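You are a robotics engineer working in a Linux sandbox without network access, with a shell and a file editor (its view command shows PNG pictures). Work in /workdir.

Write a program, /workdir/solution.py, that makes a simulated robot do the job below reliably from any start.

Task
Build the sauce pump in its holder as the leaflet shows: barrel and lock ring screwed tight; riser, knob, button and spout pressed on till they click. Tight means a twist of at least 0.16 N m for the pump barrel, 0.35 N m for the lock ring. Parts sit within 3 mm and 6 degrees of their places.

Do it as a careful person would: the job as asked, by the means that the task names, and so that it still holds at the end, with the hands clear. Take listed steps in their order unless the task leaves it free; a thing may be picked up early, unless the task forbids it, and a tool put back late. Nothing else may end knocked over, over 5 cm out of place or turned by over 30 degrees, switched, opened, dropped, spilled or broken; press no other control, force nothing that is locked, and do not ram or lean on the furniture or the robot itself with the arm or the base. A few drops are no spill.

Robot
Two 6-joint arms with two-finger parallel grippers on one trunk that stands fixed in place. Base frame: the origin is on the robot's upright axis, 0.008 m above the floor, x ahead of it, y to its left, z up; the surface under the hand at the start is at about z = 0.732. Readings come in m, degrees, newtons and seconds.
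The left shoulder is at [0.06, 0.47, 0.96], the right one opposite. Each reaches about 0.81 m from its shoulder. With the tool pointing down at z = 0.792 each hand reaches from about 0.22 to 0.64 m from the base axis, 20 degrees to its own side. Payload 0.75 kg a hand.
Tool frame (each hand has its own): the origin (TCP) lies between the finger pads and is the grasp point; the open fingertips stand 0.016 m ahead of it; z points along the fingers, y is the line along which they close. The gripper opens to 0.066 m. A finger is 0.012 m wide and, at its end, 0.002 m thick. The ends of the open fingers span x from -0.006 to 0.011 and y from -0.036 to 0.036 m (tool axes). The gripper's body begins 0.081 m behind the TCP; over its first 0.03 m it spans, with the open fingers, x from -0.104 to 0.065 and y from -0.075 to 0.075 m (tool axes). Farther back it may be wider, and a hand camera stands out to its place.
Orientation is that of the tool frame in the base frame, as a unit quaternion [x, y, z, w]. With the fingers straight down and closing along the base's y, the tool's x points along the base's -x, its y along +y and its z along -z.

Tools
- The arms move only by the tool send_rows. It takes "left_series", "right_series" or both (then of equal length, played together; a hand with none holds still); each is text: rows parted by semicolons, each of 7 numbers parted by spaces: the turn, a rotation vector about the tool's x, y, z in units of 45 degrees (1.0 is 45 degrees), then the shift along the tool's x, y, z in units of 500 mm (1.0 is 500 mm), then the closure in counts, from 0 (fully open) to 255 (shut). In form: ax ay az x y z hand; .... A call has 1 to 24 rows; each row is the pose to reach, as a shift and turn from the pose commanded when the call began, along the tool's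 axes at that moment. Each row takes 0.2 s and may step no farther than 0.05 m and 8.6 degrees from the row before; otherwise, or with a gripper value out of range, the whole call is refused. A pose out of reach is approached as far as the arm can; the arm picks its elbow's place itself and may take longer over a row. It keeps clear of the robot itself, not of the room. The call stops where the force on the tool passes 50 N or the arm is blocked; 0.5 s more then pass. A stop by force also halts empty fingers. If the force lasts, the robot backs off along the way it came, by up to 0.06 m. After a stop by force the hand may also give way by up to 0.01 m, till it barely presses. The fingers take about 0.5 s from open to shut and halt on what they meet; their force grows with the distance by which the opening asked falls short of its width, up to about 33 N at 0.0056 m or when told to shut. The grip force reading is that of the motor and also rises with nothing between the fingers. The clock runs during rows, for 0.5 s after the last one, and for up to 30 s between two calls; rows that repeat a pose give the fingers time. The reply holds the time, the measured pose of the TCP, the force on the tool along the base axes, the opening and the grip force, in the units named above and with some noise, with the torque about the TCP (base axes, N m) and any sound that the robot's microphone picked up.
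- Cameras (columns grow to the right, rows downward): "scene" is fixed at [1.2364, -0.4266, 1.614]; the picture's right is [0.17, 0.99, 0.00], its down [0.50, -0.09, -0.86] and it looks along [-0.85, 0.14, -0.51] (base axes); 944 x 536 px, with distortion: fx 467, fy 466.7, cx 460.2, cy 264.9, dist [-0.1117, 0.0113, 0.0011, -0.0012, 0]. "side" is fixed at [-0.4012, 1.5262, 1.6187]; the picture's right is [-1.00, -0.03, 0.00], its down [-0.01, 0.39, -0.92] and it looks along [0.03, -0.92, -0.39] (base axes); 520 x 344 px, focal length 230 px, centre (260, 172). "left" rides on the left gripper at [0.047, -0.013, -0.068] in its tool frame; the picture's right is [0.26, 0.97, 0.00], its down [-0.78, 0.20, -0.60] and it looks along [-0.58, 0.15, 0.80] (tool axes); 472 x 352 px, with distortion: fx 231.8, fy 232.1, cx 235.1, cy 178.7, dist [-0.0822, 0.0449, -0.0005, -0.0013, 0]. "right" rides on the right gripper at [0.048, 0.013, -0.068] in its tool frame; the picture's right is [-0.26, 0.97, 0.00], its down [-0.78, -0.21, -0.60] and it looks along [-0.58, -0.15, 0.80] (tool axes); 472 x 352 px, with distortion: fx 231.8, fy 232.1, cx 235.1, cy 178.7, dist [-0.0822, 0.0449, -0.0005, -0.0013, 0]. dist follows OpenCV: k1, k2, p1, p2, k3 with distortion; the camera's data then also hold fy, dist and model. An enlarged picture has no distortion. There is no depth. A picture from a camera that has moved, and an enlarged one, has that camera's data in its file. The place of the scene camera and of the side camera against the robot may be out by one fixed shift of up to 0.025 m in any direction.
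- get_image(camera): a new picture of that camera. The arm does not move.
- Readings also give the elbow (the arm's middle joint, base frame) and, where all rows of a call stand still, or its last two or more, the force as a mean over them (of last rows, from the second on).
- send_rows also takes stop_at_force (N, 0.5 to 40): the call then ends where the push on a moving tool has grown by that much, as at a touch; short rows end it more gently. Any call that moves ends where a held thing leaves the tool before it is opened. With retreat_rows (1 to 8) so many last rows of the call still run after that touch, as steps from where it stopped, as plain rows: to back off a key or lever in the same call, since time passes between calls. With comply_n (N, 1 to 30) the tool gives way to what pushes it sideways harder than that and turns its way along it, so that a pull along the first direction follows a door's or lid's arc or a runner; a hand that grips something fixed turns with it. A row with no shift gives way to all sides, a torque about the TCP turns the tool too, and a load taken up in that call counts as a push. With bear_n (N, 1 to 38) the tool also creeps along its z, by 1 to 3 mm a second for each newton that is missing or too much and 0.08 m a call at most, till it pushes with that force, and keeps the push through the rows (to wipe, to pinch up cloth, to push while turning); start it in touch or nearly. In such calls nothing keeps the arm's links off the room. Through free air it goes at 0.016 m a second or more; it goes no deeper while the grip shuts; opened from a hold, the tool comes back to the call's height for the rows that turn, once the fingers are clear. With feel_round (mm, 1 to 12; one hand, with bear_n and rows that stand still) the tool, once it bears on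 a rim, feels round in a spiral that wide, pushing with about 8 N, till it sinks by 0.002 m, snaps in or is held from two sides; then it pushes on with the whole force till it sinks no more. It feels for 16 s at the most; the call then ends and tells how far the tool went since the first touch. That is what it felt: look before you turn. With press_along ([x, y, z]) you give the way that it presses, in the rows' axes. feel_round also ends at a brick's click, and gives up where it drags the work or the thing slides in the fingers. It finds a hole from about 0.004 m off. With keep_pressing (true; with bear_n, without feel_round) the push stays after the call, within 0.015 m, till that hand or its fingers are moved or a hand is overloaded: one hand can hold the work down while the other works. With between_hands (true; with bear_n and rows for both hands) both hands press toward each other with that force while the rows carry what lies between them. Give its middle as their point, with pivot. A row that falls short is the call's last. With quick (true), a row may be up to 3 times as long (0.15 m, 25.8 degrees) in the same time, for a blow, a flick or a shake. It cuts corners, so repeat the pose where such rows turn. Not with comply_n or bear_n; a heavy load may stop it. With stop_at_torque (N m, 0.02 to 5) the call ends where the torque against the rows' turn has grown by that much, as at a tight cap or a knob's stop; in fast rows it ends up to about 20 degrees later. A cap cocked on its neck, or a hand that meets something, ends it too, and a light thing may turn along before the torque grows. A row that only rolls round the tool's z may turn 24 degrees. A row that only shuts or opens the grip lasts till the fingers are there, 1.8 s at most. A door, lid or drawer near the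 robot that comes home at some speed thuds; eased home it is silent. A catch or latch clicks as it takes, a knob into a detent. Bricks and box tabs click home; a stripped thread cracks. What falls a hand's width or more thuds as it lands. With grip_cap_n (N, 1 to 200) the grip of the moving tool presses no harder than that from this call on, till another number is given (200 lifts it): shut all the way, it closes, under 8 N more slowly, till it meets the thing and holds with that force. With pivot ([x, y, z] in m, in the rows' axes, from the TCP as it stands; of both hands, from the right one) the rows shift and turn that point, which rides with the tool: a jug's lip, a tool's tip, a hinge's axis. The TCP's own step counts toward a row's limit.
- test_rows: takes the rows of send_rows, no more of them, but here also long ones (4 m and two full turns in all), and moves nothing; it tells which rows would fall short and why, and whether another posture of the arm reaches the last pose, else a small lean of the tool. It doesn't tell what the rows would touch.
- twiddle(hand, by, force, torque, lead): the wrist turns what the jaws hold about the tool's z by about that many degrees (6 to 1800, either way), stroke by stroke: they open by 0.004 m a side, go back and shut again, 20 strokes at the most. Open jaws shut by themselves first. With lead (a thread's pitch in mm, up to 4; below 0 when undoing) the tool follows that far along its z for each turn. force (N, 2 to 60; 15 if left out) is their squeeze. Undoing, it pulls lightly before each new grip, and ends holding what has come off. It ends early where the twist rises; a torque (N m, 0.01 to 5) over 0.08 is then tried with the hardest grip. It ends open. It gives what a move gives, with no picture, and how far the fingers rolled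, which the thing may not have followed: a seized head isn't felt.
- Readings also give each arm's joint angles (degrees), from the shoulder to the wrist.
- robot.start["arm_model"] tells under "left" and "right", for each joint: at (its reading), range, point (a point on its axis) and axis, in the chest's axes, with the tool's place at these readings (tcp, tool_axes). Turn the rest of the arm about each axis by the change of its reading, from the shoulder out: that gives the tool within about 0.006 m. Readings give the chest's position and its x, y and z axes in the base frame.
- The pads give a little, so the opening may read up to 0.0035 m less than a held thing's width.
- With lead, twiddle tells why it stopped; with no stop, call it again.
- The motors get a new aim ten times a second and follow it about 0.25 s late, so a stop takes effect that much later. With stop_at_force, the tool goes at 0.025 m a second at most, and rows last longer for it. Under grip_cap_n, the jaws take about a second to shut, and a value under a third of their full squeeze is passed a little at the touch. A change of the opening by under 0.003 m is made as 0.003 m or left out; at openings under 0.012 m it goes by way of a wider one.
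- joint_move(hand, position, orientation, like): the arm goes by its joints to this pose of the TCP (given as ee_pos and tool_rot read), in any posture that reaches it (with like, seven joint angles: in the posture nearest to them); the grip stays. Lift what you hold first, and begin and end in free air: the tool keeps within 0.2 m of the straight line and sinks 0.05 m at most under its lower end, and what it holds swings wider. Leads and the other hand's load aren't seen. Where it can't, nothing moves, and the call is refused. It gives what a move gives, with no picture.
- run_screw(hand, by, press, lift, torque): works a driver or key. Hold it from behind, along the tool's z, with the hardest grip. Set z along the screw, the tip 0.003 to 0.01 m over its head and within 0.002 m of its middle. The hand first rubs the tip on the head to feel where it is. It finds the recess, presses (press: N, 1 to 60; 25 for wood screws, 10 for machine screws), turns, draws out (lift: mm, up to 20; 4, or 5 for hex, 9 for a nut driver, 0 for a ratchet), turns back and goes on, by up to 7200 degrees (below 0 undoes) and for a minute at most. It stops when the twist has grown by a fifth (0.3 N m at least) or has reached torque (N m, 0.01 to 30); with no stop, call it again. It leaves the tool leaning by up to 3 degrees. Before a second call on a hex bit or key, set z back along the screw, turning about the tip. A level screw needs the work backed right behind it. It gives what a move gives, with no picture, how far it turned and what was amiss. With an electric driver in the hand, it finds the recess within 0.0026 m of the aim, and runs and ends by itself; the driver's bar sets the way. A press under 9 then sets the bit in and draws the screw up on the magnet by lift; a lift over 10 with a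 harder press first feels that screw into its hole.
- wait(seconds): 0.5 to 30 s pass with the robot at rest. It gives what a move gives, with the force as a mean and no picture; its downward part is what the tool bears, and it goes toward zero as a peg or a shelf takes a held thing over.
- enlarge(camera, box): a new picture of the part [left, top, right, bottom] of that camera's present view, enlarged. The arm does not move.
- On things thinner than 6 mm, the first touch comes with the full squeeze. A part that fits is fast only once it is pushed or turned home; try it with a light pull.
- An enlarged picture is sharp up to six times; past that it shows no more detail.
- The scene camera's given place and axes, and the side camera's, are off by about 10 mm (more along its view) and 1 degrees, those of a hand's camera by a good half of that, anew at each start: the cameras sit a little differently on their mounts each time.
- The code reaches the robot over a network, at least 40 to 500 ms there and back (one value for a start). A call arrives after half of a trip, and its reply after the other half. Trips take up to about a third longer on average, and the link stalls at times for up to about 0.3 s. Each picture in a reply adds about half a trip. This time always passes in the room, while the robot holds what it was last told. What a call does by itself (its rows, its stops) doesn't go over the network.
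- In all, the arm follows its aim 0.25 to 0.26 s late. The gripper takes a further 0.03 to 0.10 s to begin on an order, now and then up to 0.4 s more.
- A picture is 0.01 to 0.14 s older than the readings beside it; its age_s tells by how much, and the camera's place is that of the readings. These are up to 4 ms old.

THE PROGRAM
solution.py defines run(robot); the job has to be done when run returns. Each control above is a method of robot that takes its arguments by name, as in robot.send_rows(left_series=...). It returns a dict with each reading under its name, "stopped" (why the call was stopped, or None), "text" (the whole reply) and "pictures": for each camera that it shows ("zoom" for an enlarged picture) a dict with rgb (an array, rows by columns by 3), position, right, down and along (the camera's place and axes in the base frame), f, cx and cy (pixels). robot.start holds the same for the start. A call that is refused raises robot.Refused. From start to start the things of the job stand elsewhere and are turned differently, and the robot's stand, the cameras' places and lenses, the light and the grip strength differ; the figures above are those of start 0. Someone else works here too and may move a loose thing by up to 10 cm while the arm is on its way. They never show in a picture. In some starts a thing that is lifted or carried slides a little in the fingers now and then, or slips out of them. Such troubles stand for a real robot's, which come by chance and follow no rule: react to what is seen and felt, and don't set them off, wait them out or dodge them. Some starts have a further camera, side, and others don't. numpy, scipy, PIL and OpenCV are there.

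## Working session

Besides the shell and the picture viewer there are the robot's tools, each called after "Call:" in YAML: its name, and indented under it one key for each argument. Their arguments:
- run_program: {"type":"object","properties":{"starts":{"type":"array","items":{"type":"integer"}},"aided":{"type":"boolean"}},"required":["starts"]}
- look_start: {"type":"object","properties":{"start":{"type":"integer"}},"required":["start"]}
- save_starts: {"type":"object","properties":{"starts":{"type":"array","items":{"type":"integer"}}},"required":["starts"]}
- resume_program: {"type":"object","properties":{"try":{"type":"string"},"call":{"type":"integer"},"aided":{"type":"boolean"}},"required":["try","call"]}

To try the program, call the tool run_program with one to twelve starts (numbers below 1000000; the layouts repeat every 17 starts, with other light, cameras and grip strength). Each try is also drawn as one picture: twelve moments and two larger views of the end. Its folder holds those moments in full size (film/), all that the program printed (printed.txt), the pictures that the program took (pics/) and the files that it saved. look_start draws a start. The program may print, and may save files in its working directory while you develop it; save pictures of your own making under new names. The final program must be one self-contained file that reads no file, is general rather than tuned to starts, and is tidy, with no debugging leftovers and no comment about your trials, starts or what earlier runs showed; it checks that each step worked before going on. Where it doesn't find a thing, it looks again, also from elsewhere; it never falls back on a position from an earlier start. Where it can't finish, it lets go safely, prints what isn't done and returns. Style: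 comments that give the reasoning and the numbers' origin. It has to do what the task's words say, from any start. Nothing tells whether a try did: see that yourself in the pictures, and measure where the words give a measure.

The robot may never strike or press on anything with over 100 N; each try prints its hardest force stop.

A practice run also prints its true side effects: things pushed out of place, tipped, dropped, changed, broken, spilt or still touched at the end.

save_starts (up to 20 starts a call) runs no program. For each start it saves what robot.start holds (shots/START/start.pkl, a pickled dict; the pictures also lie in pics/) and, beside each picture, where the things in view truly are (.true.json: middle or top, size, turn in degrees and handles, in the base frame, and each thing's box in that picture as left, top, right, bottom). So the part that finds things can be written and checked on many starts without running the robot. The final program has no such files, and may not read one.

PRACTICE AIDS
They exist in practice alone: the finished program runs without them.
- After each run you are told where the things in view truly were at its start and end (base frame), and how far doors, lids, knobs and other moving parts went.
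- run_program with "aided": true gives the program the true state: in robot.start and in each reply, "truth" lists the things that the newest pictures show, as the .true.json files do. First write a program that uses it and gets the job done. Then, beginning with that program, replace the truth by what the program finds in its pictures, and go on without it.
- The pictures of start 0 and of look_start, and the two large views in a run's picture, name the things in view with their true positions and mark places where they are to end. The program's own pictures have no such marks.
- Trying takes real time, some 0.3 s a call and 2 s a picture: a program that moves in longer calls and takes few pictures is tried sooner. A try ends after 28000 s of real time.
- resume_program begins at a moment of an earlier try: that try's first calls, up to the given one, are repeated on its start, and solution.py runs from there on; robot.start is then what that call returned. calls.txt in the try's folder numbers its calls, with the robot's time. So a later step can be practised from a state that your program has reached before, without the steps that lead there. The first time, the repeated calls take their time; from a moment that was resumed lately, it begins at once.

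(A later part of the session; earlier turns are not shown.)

```bash
cd /workdir && cat src/n_build.py
```

```text
# ---------------------------------------------------------------- building the pump

class Step:
    """How a part goes into the pump, in millimetres in the pump's frame.

    Its foot passes the first rim at the height mouth and ends at seat; the landmark is the part that shows where.
    It is let go short above the seat: there its thread begins, or the fingers can follow no farther.
    Below the height rubs it may grip the rod. If it catches on its way down, it hangs tilted by so many degrees.
    """

    def __init__(self, kind, landmark, x, mouth, seat, short=0, opening=12, snaps=False, torque=0.0, rubs=0, hangs=0):
        self.kind, self.landmark, self.snaps, self.torque, self.hangs = kind, landmark, snaps, torque, hangs
        self.seat = pose(position=np.array([x, 0, seat]) * MM)
        self.depth, self.short, self.opening = (mouth - seat - short) * MM, short * MM, opening * MM
        self.rubbing, self.thread = (rubs - seat) * MM, self.short if torque else 0

    def goal(self, pump):
        return Stop(shifted(pump.place @ self.seat, self.short * UP), 0, self.depth + 22 * MM, self.opening)

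    def holds(self, pump, thing):
        """Whether a part sits at this place, or on its thread, as closely as the cameras can tell."""
        place = shifted(pump.place @ self.seat, self.thread * UP)
        found = self.kind.like(thing.place, place)
        shift = apply(found, thing.shape.middle) - apply(place, thing.shape.middle)
        return length(shift[:2]) < 5 * MM and abs(shift[2]) < 4 * MM and distance(place, found)[1] < (self.hangs / 2 or 6)


# The order is the leaflet's.
STEPS = (Step(BLOCK, HOLDER, 0, 18, 5),
         Step(BALL, BLOCK, 0, 39, 17, short=17, opening=5),
         Step(BALL, BLOCK, SPAN, 39, 17, short=22, opening=5),
         Step(BARREL, BLOCK, 0, 39, 27, short=4, opening=24, torque=0.16),
         Step(RISER, BLOCK, SPAN, 39, 27, opening=20, snaps=True),
         Step(SPRING, BARREL, 0, 128, 27, short=76, opening=6),
         Step(PISTON, BARREL, 0, 128, 72),
         Step(GUIDE, BARREL, 0, 178, 118, rubs=163),
         Step(LID, GUIDE, 0, 178, 112, hangs=5),
         Step(LOCK_RING, GUIDE, 0, 178, 115, short=6, torque=0.35),
         Step(RING, LOCK_RING, 0, 178, 142, rubs=163),
         Step(RING, LOCK_RING, 0, 178, 151, rubs=163),
         Step(KNOB, RING, 0, 178, 167, snaps=True),
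         Step(BUTTON, KNOB, 0, 190, 185, snaps=True),
         Step(SPOUT, RISER, SPAN, 136, 119, snaps=True))
PITCH = 2 * MM
EARLY = 150  # degrees; a thread gets tight within 30 degrees of its end
HOLD_DOWN = 12  # newtons that keep the loose valve block in its holder while a thread is turned
PRESSES = range(8, 45, 6)  # newtons; a push fit takes up to about 32
PRESSING_HEIGHT = {RISER: 109 * MM, KNOB: 18 * MM, BUTTON: 15 * MM, SPOUT: 32 * MM}
TURNING_HEIGHT = {BARREL: 86 * MM, LOCK_RING: 22 * MM}  # where the TCP sets the pads on the part's widest ring


class Pump:
    """The parts mounted so far. They move as one, as the valve block has some play in the holder."""

    def __init__(self, bench):
        if not any(thing.kind is HOLDER for thing in bench.things):
            bench.things.append(find_again(bench, HOLDER))
        self.holder = holder = next(thing for thing in bench.things if thing.kind is HOLDER)
        self.parts = []
        self.place = pose(rot_z(bearing(holder.place[:3, 0])), holder.place[:3, 3])

    def part(self, kind):
        return [thing for thing in (self.holder, *self.parts) if thing.kind is kind][-1]

    def loose(self, bench, *kinds):
        return [thing for thing in bench.things if thing.kind in kinds and thing not in self.parts]

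    def move(self, change, landmark):
        self.place = change @ self.place
        for thing in {landmark, *self.parts}:
            thing.place = change @ thing.place

    def sighted(self, bench, landmark):
        """The share of a landmark's lines that its newest picture shows, and by how much the pump is then off."""
        turn = 0.7 if landmark.kind in (HOLDER, BLOCK) else 0.001
        place, share = fit(landmark.shape, landmark.place, landmark.views[-1:], (1.8, 1.8, 2.5, 0.001, 0.001, turn),
                           hiders=bench.hiders(landmark))
        log(" mouth", round(share, 2), (place[:3, 3] - landmark.place[:3, 3]) / MM)
        return share, place @ inverse(landmark.place)


def peek(bench, thing, marks):
    """Take a close-up of these points of a thing, moving the hand aside just so far that its load does not hide them."""
    arm, points, choices = bench.working, bench.obstacles(), []
    room = bench.clearance(arm, arm.q, points).clip(max=SAFE) - 5 * MM
    # Under a heavy load the shoulder is better left as it is.
    toil = 10 if arm.taxed else 4 * ramp(burden(arm.q, arm.load), HEAVY - 0.1, HEAVY + 0.1)
    for reach, heading in [(0, 0), *itertools.product((0.02, 0.04, 0.06, 0.09, 0.12), range(0, 360, 30))]:
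        q, fine = arm.solve(shifted(arm.tool, reach * rot_z(heading) @ arm.inward(arm.tool[:3, 3])))
        if not reach or fine and np.all(bench.clearance(arm, q, points) > room):
            eye = apply(arm.forward(q), arm.mount[:3, 3])
            again = any(length(eye - view.eye) < 15 * MM for view in thing.views)
            cost = 4 * reach + 0.05 * strain(q) + 0.5 * again + toil * abs(q[1] - arm.q[1])
            choices.append((bench.shown(arm, q, thing, marks) - cost, q))
    q = max(choices, key=itemgetter(0))[1]
    arm.follow(arm.arc(arm.q, q, 15 * MM))
    bench.held.place = arm.tool @ bench.grip
    thing.views.append(arm.close_up(marks, 1.5))


def locate_mouth(bench, pump, step):
    """Measure the pump's place from the posture that will mount the part, so that the arm's own errors cancel."""
    landmark, mouth = pump.part(step.landmark), apply(pump.place @ step.seat, (step.short + step.depth) * UP)
    away = np.linalg.norm((landmark.skin - mouth) * [1, 1, 3], axis=1)
    marks, landmark.views = landmark.skin[away < away.min() + 15 * MM], []
    share, change = 0, None
    for _ in range(3):
        if share < 1.4 * FOUND:
            peek(bench, landmark, marks[::len(marks) // 40 + 1])
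            share, change = max((share, change), pump.sighted(bench, landmark), key=itemgetter(0))
    if share < FOUND:
        raise Trouble(f"the {step.landmark.name} does not show where it should")
    pump.move(change, landmark)
    return change


def locate_part(bench, pump, thing):
    """Measure a mounted part with the hand that hovers over it: the two arms may disagree by 5 mm."""
    bench.snap(bench.working, thing)
    share, change = pump.sighted(bench, thing)
    if share > 1.2 * FOUND:
        pump.move(change, thing)


def snap_home(bench, place):
    """Press the held part ever harder until it is heard to snap in, or slides in the fingers."""
    lowest = min(height_over(bench, place) - 4 * MM, -2.5 * MM)
    for force in PRESSES:
        if bench.working.snaps or glide(bench, place, [height_over(bench, place) - 1 * MM] * 3, force) < lowest:
            break
    trace()


def press(bench, pump, thing):
    """Press a part home with the tips of the shut fingers."""
    top, points, choices = apply(thing.place, PRESSING_HEIGHT[thing.kind] * UP), bench.obstacles(thing), []
    tip = np.array([PAD_X, 0, TIP_Z])
    for arm, lean, heading in itertools.product(bench.arms, range(0, 46, 5), SPINS):
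        tool = tool_pose(top, heading, lean) @ pose(position=-tip)
        q, fine = arm.solve([tool, shifted(tool, 25 * MM * UP)])
        if fine.all() and elbow_room(points, tool, 0, 0) > 2 * MM:
            choices.append(((lean / 25) ** 2 + strain(q).max(), arm, tool))
    if not choices:
        raise Trouble("no hand can press it")
    _, arm, tool = min(choices, key=itemgetter(0))
    bench.travel(arm, arm.postures(shifted(tool, 25 * MM * UP)), 0)
    locate_part(bench, pump, thing)
    tool = shifted(tool, apply(thing.place, PRESSING_HEIGHT[thing.kind] * UP) - top)
    arm.settle(shifted(tool, 7 * MM * UP), -UP, 1.2 * MM, tip)
    arm.snaps = 0
    for force in (0, 2, 4, *PRESSES):
        if not arm.snaps and length((arm.tool - tool)[:2, 3]) < 5 * MM:
            arm.bear([shifted(tool, (arm.tool[2, 3] - tool[2, 3] - (2 if force < 8 else 1) * MM) * UP)] * 3, force, tip)
            log(" press", force, miss(arm, tool), arm.force, extra(arm))
    arm.bear([arm.tool] * 2, 0)
    arm.move(shifted(tool, 25 * MM * UP), 8 * MM)
    if not arm.snaps:
        print(f"The {thing.kind.name} was pressed on firmly, but no click was heard.")


def draw_out(bench, place, depth):
    """Lift the held part straight out of a place. Returns whether it came clear."""
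    arm = bench.working
    for more in (18 * MM, 30 * MM):
        heights = np.linspace(height_over(bench, place), depth + more, 14)
        path = arm.postures([shifted(place, height * UP) @ inverse(bench.grip) for height in heights])
        arm.follow(arm.spared(path, bench.grip[:3, 3]))
        if height_over(bench, place) > depth + 8 * MM:
            return True
    return False


def line_up(bench, pump, step, thing):
    """Get a part to hang just above its mouth. Returns its pose at its place."""
    goal = step.goal(pump)
    off = thing.middle - apply(goal.place, thing.shape.middle)
    if not bench.held and length(off[:2]) < 5 * MM and -5 * MM < off[2] < step.rubbing:
        # It sticks on the rod. If it were lifted, the piston would come along.
        take(bench, thing, next_hold(bench, thing, goal, False), 0)
        if bench.held:
            return shifted(thing.kind.like(goal.place, thing.place), (thing.place - goal.place)[:3, 3] * [1, 1, 0])
    place = bring(bench, thing, goal)
    arm, place = bench.working, locate_mouth(bench, pump, step) @ place
    arm.move(shifted(place, (step.depth + 18 * MM) * UP) @ inverse(bench.grip), 12 * MM)
    arm.settle(shifted(place, (step.depth + 4 * MM) * UP) @ inverse(bench.grip), -UP, 0.8 * MM, bench.grip[:3, 3])
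    return place


def insert(bench, pump, step, thing):
    """Lower a part into its place and let go. Returns whether it was heard to snap in."""
    place = line_up(bench, pump, step, thing)
    arm = bench.working
    arm.snaps = 0
    try:
        # Heights are known to 2 mm or so. Apart from the button's, no rim is under 7 mm above a part's place.
        # What is let drop the last part of its way has but one rim to pass.
        lowest, home = (1 * MM, 0.6 * step.depth) if step.short > step.thread else (-4 * MM, min(4.5 * MM, 0.6 * step.depth))
        if step.depth:
            place = feed(bench, place, lowest, home, step.rubbing)
        if step.hangs:
            stir(bench, place)
        elif height_over(bench, place) > max(2 * MM, step.rubbing) and not arm.snaps:
            check_grip(bench)
        if step.snaps:
            snap_home(bench, place)
    except Lost:
        raise
    except Trouble:
        trace()
        # A part that grips the rod is left there, as it would draw the piston out.
        if not arm.snaps and height_over(bench, place) > step.rubbing and draw_out(bench, place, step.depth):
            raise
    log(" release", true(thing.kind.name))
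    let_go(bench, step.opening)
    return arm.snaps > 0


def shows_in_place(bench, pump, step, thing):
    """Look whether a part that was let go has come to its place: from where the hand is, then from elsewhere.

    A slight tilt shows only from the side. So does the piston, whose head looks like the barrel's bore from above.
    """
    expected = thing.kind.like(shifted(pump.place @ step.seat, step.thread * UP))
    hanging = [expected @ pose(rot_y(-step.hangs), 2 * MM * UP)] if step.hangs else []
    for slant in (55, 45) if hanging or step.kind is PISTON else (None, 5, 35):
        thing.place = expected
        if slant:
            bench.look(thing, slant)
        else:
            bench.snap(bench.working, thing)
        share = bench.measure(thing, (1.5, 1.5, 1.5, 2, 2, 2), 1 + len(hanging), hanging)
        log(" after", round(share, 2), fmt(inverse(expected) @ thing.place), true(thing.kind.name))
        if share > max(FOUND, 0.6 * thing.clarity) and step.holds(pump, thing):
            return True
    return False


def longest_stroke(bench, thing):
    """The arm and its poses, 4 degrees apart, that turn a mounted part farthest clockwise.

    An upright hand only rolls its wrist. Where the arms are too short for that, a leaning hand circles the part.
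    """
    points, centre, best = bench.obstacles(thing), apply(thing.place, TURNING_HEIGHT[thing.kind] * UP), (0, None, None)
    for arm, lean, roll in itertools.product(bench.arms, range(0, 41, 5), (0, 180)):
        tools = np.array([tool_pose(centre, -heading, lean, roll) for heading in range(0, 720, 4)])
        q, fine = arm.solve([tools, drawn_back(tools, 22 * MM)])
        good = fine.all(0) & (strain(q).max(0) < 1.2)
        good[1:] &= np.abs(np.diff(q[0], axis=0)).max(1) < 0.3
        for run in np.split(np.arange(len(tools)), np.nonzero(~good)[0]):
            run = run[1:73]
            merit = len(run) * np.exp(-lean / 30 - strain(q[0, run]).sum() / (len(run) + 1))
            if merit > best[0] and all(elbow_room(points, tool, FULL_GAP, FULL_GAP) > 0 for tool in tools[run[::4]]):
                best = merit, arm, tools[run]
    if best[1] is None:
        raise Trouble("no hand can turn it")
    return best[1:]


def turn(arm, first, span, left, torque, force):
    """Turn the gripped part by up to span degrees. Returns how far it went, whether it is tight and whether the pads slid.

    The twist is read between short calls, as a stop on torque misses a thread that is tight from the outset.
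    The calls get shorter still when few degrees of the thread are left.
    """
    # The joints' friction shows in the reading, the more so the more the hand leans.
    friction = 0.12 + 0.12 * length(first[:2, 2])
    start, width, angle, firm, miss = shifted(first, (arm.tool[2, 3] - first[2, 3]) * UP), arm.gap, 0, 0, np.zeros(3)
    arm.bear([start] * 2, force)
    while angle < span and firm < 2 and abs(arm.gap - width) < 2 * MM and length(miss) < 4.5 * MM:
        step = 1 if arm.moment[2] > friction + 0.13 else np.clip(left - angle - 20, 4, 32)
        angles = np.linspace(angle, min(angle + step, span), int(step / 4) + 2)[1:]
        tools = [shifted(turned(start, rot_z(-each), start[:3, 3]), -PITCH * each / 360 * UP) for each in angles]
        arm.bear(tools, force)
        angle, miss = angles[-1], (arm.tool - tools[-1])[:3, 3]
        firm = firm + 1 if arm.moment[2] > torque + friction + 0.12 else 0
        _tr.append(f"{angle:.0f}:{arm.moment[2]:.2f}/{arm.force[2]:.0f}/{distance(arm.tool, tools[-1])[1]:.1f}/{distance(arm.tool, tools[-1])[0] / MM:.1f}{extra(arm)}")
    trace()
    arm.bear([arm.tool] * 2, 0)
    return angle, firm >= 2, miss[2] < -3.5 * MM


def screw(bench, pump, step, thing):
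    """Turn a part that stands on its thread until it is tight, stroke by stroke."""
    arm, tools = longest_stroke(bench, thing)
    log(" stroke", arm.name, len(tools) * 4, "lean", round(angle_between(tools[0][:3, 2], -UP)), np.degrees(arm.solve(tools[[0, -1]])[0]).round().tolist())
    begun, force, higher = thing.place, HOLD_DOWN, 0
    left = 360 * (begun - pump.place @ step.seat)[2, 3] / PITCH
    bench.travel(arm, arm.postures(drawn_back(tools[0], 45 * MM)), FULL_GAP)
    locate_part(bench, pump, thing)
    while True:
        first = shifted(tools[0], (thing.place - begun)[:3, 3] + higher * UP)
        arm.settle(first, first[:3, 2], 1.5 * MM)
        arm.set_gap(0)
        angle, tight, slid = turn(arm, first, 4 * len(tools) - 4, 0 if higher else left, step.torque, force)
        left -= angle
        thing.place = shifted(pump.place @ step.seat, PITCH * max(left, 0) / 360 * UP)
        # Slippery pads need their hold for the twist. A thread may take up to a turn to catch.
        force, done = max(force - 4 * slid, 4), tight or left < -400
        if tight and left > EARLY and higher < 4 * MM:
            # The fingertips may have rubbed on what is below.
            done, higher = False, higher + 2.5 * MM
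        arm.set_gap(FULL_GAP)
        arm.move(drawn_back(arm.tool, (45 if done else 22) * MM), 8 * MM)
        if done:
            break
        arm.follow(arm.postures(drawn_back(tools[:int(angle / 4) + 1:2][::-1], 22 * MM)))
    log(" tight", tight, left, force, true(thing.kind.name))
    if not tight:
        print(f"The {thing.kind.name} was turned until the fingers slipped, but the full twist was not felt.")
    elif left > EARLY:
        print(f"The {thing.kind.name} is tight {left:.0f} degrees before the end of its thread, so it may sit high.")


def in_the_way(bench, pump, ghost, thing):
    """Whether a part lies where these points of the pump will be, or will be hard to take once they are there."""
    away = cKDTree(ghost).query(thing.skin)[0].min()
    # The fingers that set the valve block down come to just above the holder's wall, which a ball hardly tops.
    if away < (6 if thing.kind is BALL else 25) * MM or away > 0.25:
        return away < 0.25
    choices, points = sorted(picks(bench, thing), key=itemgetter(0)), bench.obstacles(thing)

    def easiest(*clouds, best=np.inf):
        for hold in choices:
            if hold.cost < best:
                best = min(best, hold.cost + sum(crowding(cloud, hold) for cloud in clouds))
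        return best

    if easiest(points) == np.inf:
        points = bench.obstacles(*pump.loose(bench, *PARTS))
    limit = easiest(points) + STOPOVER
    return limit <= easiest(points, ghost, best=limit) < np.inf


def blocker(bench, pump, step, thing):
    """A loose part near this one or near its goal, without which there would be a way; or None."""
    goal, others = step.goal(pump), [other for other in pump.loose(bench, *PARTS) if other is not thing]
    for other in sorted(others, key=lambda other: cdist(other.skin, [thing.middle, goal.place[:3, 3]]).min())[:5]:
        bench.things.remove(other)
        first = cheapest_chain(bench, thing, goal, free_stops(bench, thing), False)[1]
        bench.things.append(other)
        if first:
            return other
    return None


def find_on_pump(bench, pump, step):
    """A part that sits anywhere on its way into the pump, or None."""
    for height in np.arange(step.thread, step.short + step.depth + 10 * MM, 20 * MM):
        merit, thing = examine(bench, step.kind, [shifted(pump.place @ step.seat, (height + more * MM) * UP) for more in (0, -7, 7)])
        if merit > FOUND:
            return thing
    return None


def recover(bench, pump, step, thing, ghost):
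    """Find a part that got lost, on its way from where it was last seen to where its ghost is."""
    bench.things.remove(thing)
    if length((ghost.middle - apply(pump.place @ step.seat, thing.shape.middle))[:2]) < 20 * MM:
        bench.ghosts = [ghost]
        found = find_on_pump(bench, pump, step)
    else:
        merit, found = examine(bench, thing.kind, [thing.place]) if sunk(bench, thing.kind, thing.place) > -15 * MM else (0, None)
        found = merit > 1.3 * FOUND and found
    found = found or find_again(bench, step.kind, thing.middle, ghost.middle)
    thing.place, thing.views, bench.ghosts = found.place, found.views, []
    bench.things.append(thing)
    log("found", thing.middle, true(thing.kind.name))


def persist(bench, pump, step, thing, action, clearing=False):
    """Carry out an action on a part. If it goes wrong, start over, and first find the part unless it is still held."""
    for tries_left in reversed(range(7)):
        try:
            if bench.held and tries_left == 3:
                # A new grip is rid of any error in how the old one was measured.
                set_aside(bench, pump, step, thing)
            return action(bench, pump, step, thing)
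        except Trouble as trouble:
            print(f"{thing.kind.name}: {trouble}")
            log("TROUBLE", trouble, true(thing.kind.name), extra(bench.working))
            ghost = Thing(step.kind, bench.working.tool @ bench.grip if bench.held else thing.place)
            if isinstance(trouble, Lost) or not bench.held:
                free_hand(bench)
            if not tries_left:
                raise
            other = isinstance(trouble, Barred) and not (clearing or bench.held) and blocker(bench, pump, step, thing)
        if other:
            log("ASIDE blocker", other.kind.name)
            persist(bench, pump, [later for later in STEPS if later.kind is other.kind][-1], other, set_aside, True)
        elif not bench.held:
            recover(bench, pump, step, thing, ghost)


def set_aside(bench, pump, step, thing):
    bring(bench, thing, step.goal(pump), aside=True)


def set_in(bench, pump, step, thing):
    """Get a part to its place. Returns whether it was heard to snap in."""
    if not bench.held and step.holds(pump, thing):
        return False
    snapped = insert(bench, pump, step, thing)
    if not shows_in_place(bench, pump, step, thing):
        if not snapped:
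            raise Lost("it does not show at its place")
        # Pulling it off would lift the whole pump.
        print(f"The {thing.kind.name} has clicked, but does not show quite at its place.")
    return snapped


def fasten(bench, pump, step, thing):
    """Screw or press on a part that is in place. It is not taken off again, as the valve block would come along."""
    thing.place = shifted(pump.place @ step.seat, step.thread * UP)
    for tries_left in reversed(range(3)):
        try:
            return screw(bench, pump, step, thing) if step.torque else press(bench, pump, thing)
        except Trouble as trouble:
            print(f"{thing.kind.name}: {trouble}")
            log("TROUBLE", trouble, true(thing.kind.name), extra(bench.working))
            free_hand(bench)
            if not tries_left:
                raise
        check_pump(bench, pump)


def check_pump(bench, pump):
    """Look whether the valve block still sits in its holder."""
    block = pump.part(BLOCK)
    bench.look(block, 45)
    place, share = fit(block.shape, block.place, block.views[-1:], (2, 2, 1, 1, 1, 1), hiders=bench.hiders(block))
    if share < FOUND or BLOCK.apart(place, block.place) > 6 * MM:
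        raise Trouble("the valve block has left its holder")


def carry_out(bench, pump, step):
    """One step of the leaflet, after moving the later parts that it would cover up."""
    if step.kind in (BLOCK, BARREL, RISER, LID):
        ghost = apply(pump.place @ step.seat, step.kind.shape.skin)
        for later in STEPS[STEPS.index(step) + 1:]:
            for thing in pump.loose(bench, later.kind):
                if in_the_way(bench, pump, ghost, thing):
                    log("ASIDE", thing.kind.name)
                    persist(bench, pump, later, thing, set_aside)
    if not pump.loose(bench, step.kind):
        bench.things.append(find_again(bench, step.kind))
    thing = pump.loose(bench, step.kind)[0]
    snapped = persist(bench, pump, step, thing, set_in)
    if step.torque or step.snaps and not snapped:
        fasten(bench, pump, step, thing)
    thing.place = pump.place @ step.seat
    pump.parts.append(thing)


def withdraw(bench):
    """Put down what is still held, and take the hands clear."""
    for _ in range(3):
        if bench.held:
            points = bench.obstacles()
            choices = [hold for stop in free_stops(bench, bench.held) + [Stop(bench.origin, 5 * STOPOVER)] for hold in puts(bench, stop)]
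            if choices:
                put_down(bench, min(choices, key=lambda hold: hold.cost + crowding(points, hold)))
    if bench.working:
        bench.travel(bench.working, PARKED)


def run(robot):
    bench, steps = Bench(robot), list(STEPS)
    try:
        take_stock(bench)
        pump = Pump(bench)
        while steps:
            carry_out(bench, pump, steps[0])
            del steps[0]
    except (Trouble, robot.Refused) as trouble:
        print(f"Stopped: {trouble}. Not done:", ", ".join(step.kind.name for step in steps))
    try:
        withdraw(bench)
    except (Trouble, robot.Refused) as trouble:
        print(f"The hands are not back at rest: {trouble}")
```

```bash
cd /workdir && cat src/m_handle.py
```

```text
# ---------------------------------------------------------------- handling parts

SHUT = 0.5 * MM  # what the gap reads at the most with nothing between the pads
PLAY = (4, 0.8, 4, 2, 9, 2)  # a held part gives way along the pads, and turns about the line between them


def fit_in_hand(bench, grips, spread):
    """The likeliest grip near these in the held part's newest picture, and the share of the part's lines that are met."""
    thing, view = bench.held, bench.held.views[-1]
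    shape, view = (SPRING_ENVELOPE, outlined(view, thing.middle)) if thing.kind is SPRING else (thing.shape, view)
    places = [place for grip in grips for place in thing.kind.rolls(view.tool @ grip, 36 if len(grips) == 1 else 0)]
    place, share = likeliest(shape, places, [view], spread, view.tool, bench.hiders(thing))
    return share, inverse(view.tool) @ thing.kind.like(place, view.tool @ bench.grip)


def slips(bench):
    """The grips that the held part may have swung and slid to without leaving the pads."""
    down = unit(-bench.working.tool[2, :3] * [1, 0, 1])
    pads = np.array([[PAD_X, bench.working.gap / 2, z] for z in np.linspace(-TIP_Z, TIP_Z, 5)])
    grips = [turned(shifted(bench.grip, slide * MM * down), rot_y(swing), pads[3])
             for slide in (0, 12, 24, -12) for swing in sorted(range(-60, 61, 15), key=abs)]
    return [grip for grip in grips if bench.held.shape.depth(apply(inverse(grip), pads)).min() < 6 * MM] or grips[:1]


def measure_grip(bench):
    """See how the held part lies in the fingers, where it may have slid or swung round."""
    def close_look(grip):
        thing.place, thing.views = arm.tool @ grip, []
        bench.snap(arm, thing)
        near, wider = (fit_in_hand(bench, [grip], spread) for spread in ((1.2, 0.8, 1.2, 1.5, 2.5, 1.5), PLAY))
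        return wider if wider[0] > near[0] + 0.03 else near

    arm, thing = bench.working, bench.held
    if arm.gap < SHUT:
        raise Lost("it is no longer in the fingers")
    share, grip = close_look(bench.grip)
    # Some of a long part's lines are met however it lies, so only a match as good as at the pick proves its pose.
    if share < max(FOUND, 0.9 * thing.clarity * (thing.kind is not SPRING)):
        bench.snap(arm, thing, 30 * MM)
        other = fit_in_hand(bench, slips(bench), PLAY)[1]
        log(" wide", round(share, 2), round(thing.kind.apart(other, grip) / MM, 1))
        if thing.kind.apart(other, grip) > 3 * MM:
            its_share, other = close_look(other)
            share, grip = (its_share, other) if its_share > share + 0.03 else (share, grip)
    log(" in hand", round(share, 2), fmt(grip @ inverse(bench.grip)), arm.gap, true(thing.kind.name), apply(arm.tool @ grip, thing.shape.middle).round(3).tolist())
    if share > 0.7 * FOUND:
        bench.grip = grip
    elif not holds(arm, bench.width):
        raise Lost("it is no longer in the fingers")
    thing.place = arm.tool @ bench.grip


def has_shifted(bench):
    """Measure the grip again, and tell whether it has changed by more than the measurement's scatter."""
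    before = bench.grip
    measure_grip(bench)
    return bench.held.kind.apart(before, bench.grip) > 3 * MM


def check_grip(bench):
    """Look whether a rim has pushed the held part round. The old grip is kept, so that the hand backs straight out."""
    before = bench.grip
    changed, bench.grip = has_shifted(bench), before
    if changed:
        raise Trouble("it has shifted in the fingers")


def holds(arm, width):
    """Whether the fingers have shut on something of this width. The pads give by up to 3.5 mm."""
    return max(width - 4.5 * MM, SHUT) < arm.gap < width + 1.5 * MM


def take(bench, thing, hold, lift):
    """Pick a part up, unless a last look shows that it lies too far off for this hold."""
    arm, planned = hold.arm, thing.place
    bench.travel(arm, arm.postures(drawn_back(hold.tool, 40 * MM)), hold.gap)
    bench.snap(arm, thing)
    thing.clarity = bench.measure(thing, (3, 3, 0.8, 1, 1, 3), 1)
    log(" hover", round(thing.clarity, 2), fmt(inverse(planned) @ thing.place))
    if thing.clarity < FOUND:
        raise Lost("it is no longer there")
    if thing.kind.apart(planned, thing.place) > 5 * MM:
        return
    tool = thing.place @ inverse(planned) @ hold.tool
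    arm.settle(tool, tool[:3, 2], 1.6 * MM)
    # The closing fingers centre the part between them.
    grip = shifted(inverse(arm.tool) @ thing.place, [0, -(inverse(arm.tool) @ tool)[1, 3], 0])
    arm.set_gap(0)
    log(" gap", arm.gap, round(hold.width, 4))
    if not holds(arm, hold.width):
        raise Lost("the fingers missed it")
    bench.held, bench.grip, bench.width, bench.origin = thing, grip, hold.width, thing.place
    arm.load, start = thing.kind.bulk.mass, arm.tool
    # What is too heavy to lift so far out is given more time, and then drawn nearer.
    for pull in (0, 0, 0.03, 0.06, 0.09):
        arm.move(shifted(start, lift * UP + pull * arm.inward(start[:3, 3])), 10 * MM)
        if arm.tool[2, 3] - start[2, 3] > 0.4 * lift or not arm.taxed:
            break
    measure_grip(bench)


def height_over(bench, place):
    return (bench.working.tool @ bench.grip)[2, 3] - place[2, 3]


def steer(bench, place, poses, force=0):
    """Take the held part through poses over a place, pressing it down. Returns the height that it gets to."""
    bench.working.bear(poses @ inverse(bench.grip), force, bench.grip[:3, 3])
    trace(bench, place)
    # The valve block tips out of its holder if the pump is pushed aside.
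    if length((bench.working.tool @ bench.grip - place)[:2, 3]) > 6 * MM:
        raise Trouble("it is pushed aside")
    return height_over(bench, place)


def glide(bench, place, heights, force=0):
    return steer(bench, place, [shifted(place, height * UP) for height in heights], force)


def sink(bench, place, lowest):
    """Lower the held part over a place until it rests, or is down to lowest. Returns its height.

    The arm gives by 1 mm for 2 N, so a step of 4 mm that is blocked presses lightly and shows as a lag.
    Sticking joints also lag for a step or two, but then hardly any force is read.
    """
    height, stalls = height_over(bench, place), 0
    while height > lowest and stalls < (2 if bench.working.force[2] > 4 else 4):
        step = 2 * MM if stalls else min(4 * MM, height - lowest + 2 * MM)
        before, height = height, glide(bench, place, height - step * np.array([0.4, 0.7, 0.85, 0.94, 0.98, 1]), 2 * stalls)
        stalls = stalls + 1 if before - height < 0.8 * MM else 0
    trace()
    return height


def sunflower(k):
    """Points that cover a disc evenly, from its middle outward."""
    return rot_z(137.5 * k) @ [0.5 * MM * np.sqrt(k), 0, 0]


def rock(bench, place, home):
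    """Walk a part down a rod that it grips, by rocking it. Under a plain push the soft arm would lunge as it frees.

    Where it stalls above the height home it is pressed harder, and a little aside in case it rests on a rim.
    """
    height, force, stalls = height_over(bench, place), 6, 0
    axis = bench.working.inward(place[:3, 3])
    while height > 1.5 * MM and force < 24:
        here = shifted(place, height * UP + sunflower(2 * stalls))
        poses = [turned(here, rot(axis * np.radians(tilt)), apply(here, bench.held.shape.middle))
                 for tilt in (-4, 0, 4, 0) * 4 + (0,)]
        before, height = height, steer(bench, place, poses, force)
        force, stalls = (force + 2, stalls + 1) if before - height < 0.8 * MM else (max(force - 1, 5), 0)
        if before - height > 6 * MM or stalls > 1 and height < home:
            break
    trace()
    if force >= 24:
        raise Trouble("it sticks on the rod")


def peck(bench, place, rim):
    """Find the opening for a part that rests on a rim at this height. Returns the place where it went in.

    It is lifted and set down on point after point: sliding it would drag the loose parts along.
    """
    arm, bias, depth = bench.working, np.zeros(3), 3.5 * MM
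    for count, offset in enumerate(map(sunflower, range(18))):
        if count % 5 == 3:
            check_grip(bench)
        spot = shifted(place, offset - bias)
        if glide(bench, spot, rim + np.r_[MM * np.array([4, 6, 6, 4, 2.5, 1.5, 0.7]), np.linspace(0, -depth, 6)]) < rim - 1.5 * MM:
            trace()
            return spot
        bias[:2] += 0.35 * ((arm.tool @ bench.grip)[:3, 3] - place[:3, 3] - offset)[:2]
        # It is to be set down with 3 to 7 N.
        depth = np.clip(depth + 0.7 * MM * np.sign(arm.force[2].clip(3, 7) - arm.force[2]), 3.5 * MM, 7 * MM)
    trace()
    raise Trouble("it does not go in")


def feed(bench, place, lowest, home, rubbing):
    """Lower the held part into a place, past all rims. Returns the line it took.

    Below the height rubbing it grips the rod. It is in once it rests below the height home.
    """
    spot = place
    for _ in range(10):
        height = sink(bench, spot, lowest)
        if height < rubbing:
            rock(bench, place, home)
        if height < home:
            return spot
        if height >= rubbing:
            spot = peck(bench, place, height)
    raise Trouble("it does not go in")


def stir(bench, place):
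    """Swivel the lid on the barrel. Its small hole may hang on the riser's shoulder unfelt, as it tips in the fingers."""
    for height in (4 * MM, 1 * MM):
        steer(bench, place, [shifted(place, height * UP) @ pose(rot_z(2.5 * np.sin(phase)), [1.2 * MM * np.cos(phase), 0, 0])
                             for phase in np.radians(range(0, 720, 36))] + [shifted(place, height * UP)] * 2)
    sink(bench, place, -1 * MM)


def back_off(arm, points):
    """Draw the hand back along its fingers until they are well clear of these points, as far as the arm can."""
    goal = None
    for by in np.arange(20, 91, 10) * MM:
        if not arm.reaches(drawn_back(arm.tool, by)):
            break
        goal = drawn_back(arm.tool, by)
        if by > 35 * MM and hand_clearance(apply(inverse(goal), points), arm.gap)[0] > 15 * MM:
            break
    if goal is not None:
        arm.move(goal, 8 * MM)


def let_go(bench, opening):
    arm, thing = bench.working, bench.held
    arm.load = 0
    arm.bear([arm.tool] * 2, 0)
    thing.place, thing.views, bench.held = arm.tool @ bench.grip, [], None
    arm.set_gap(bench.width + opening)
    back_off(arm, thing.skin)


def hover(bench, place, height):
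    """Carry the held part to this height over a place. Returns False if it has slid so that the hold is no good."""
    arm = bench.working
    bench.travel(arm, arm.postures(shifted(place, height * UP) @ inverse(bench.grip)))
    return not has_shifted(bench)


def put_down(bench, hold):
    """Put the held part on the table, unless it has slid so that the hold is no good. Returns whether it did."""
    thing, place = bench.held, hold.tool @ bench.grip
    if hover(bench, place, hold.stop.lift):
        if sink(bench, place, -3 * MM) > 6 * MM:
            bench.working.move(shifted(bench.working.tool, 20 * MM * UP), 10 * MM)
            bench.shunned.append(place[:2, 3])
            raise Trouble("it does not come down to the table")
        let_go(bench, hold.stop.opening)
        thing.place = thing.kind.like(hold.stop.rest.place)
    return not bench.held


def bring(bench, thing, goal, aside=False):
    """Get a part to hover over the goal, by way of stopovers if need be, and return its pose at the goal.

    With aside, get it only to a stopover.
    """
    for _ in range(12):
        hold = next_hold(bench, thing, goal, aside)
        log("hold", hold.arm.name, "lean", round(angle_between(hold.tool[:3, 2], -UP)), hold.tool[:3, 3], "pick" if not bench.held else "goal" if hold.stop is goal else "put", np.degrees(hold.arm.solve(hold.tool)[0]).round())
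        if not bench.held:
            # What is stuck part way into the pump has to be lifted straight out.
            offset = goal.place[:3, 3] + goal.lift * UP - thing.place[:3, 3]
            take(bench, thing, hold, max(30 * MM, offset[2] * (length(offset[:2]) < 10 * MM)))
        elif hold.stop is goal:
            place = hold.tool @ bench.grip
            if hover(bench, place, goal.lift):
                return place
        elif put_down(bench, hold) and aside:
            return thing.place
    raise Trouble("it keeps shifting")


def free_hand(bench):
    """Open the fingers a little and draw them back from whatever they are at."""
    arm, bench.held = bench.working, None
    arm.load = 0
    arm.bear([arm.tool] * 2, 0)
    if arm.closure == 255:
        arm.set_gap(arm.gap + OPENING)
    back_off(arm, bench.obstacles())
```

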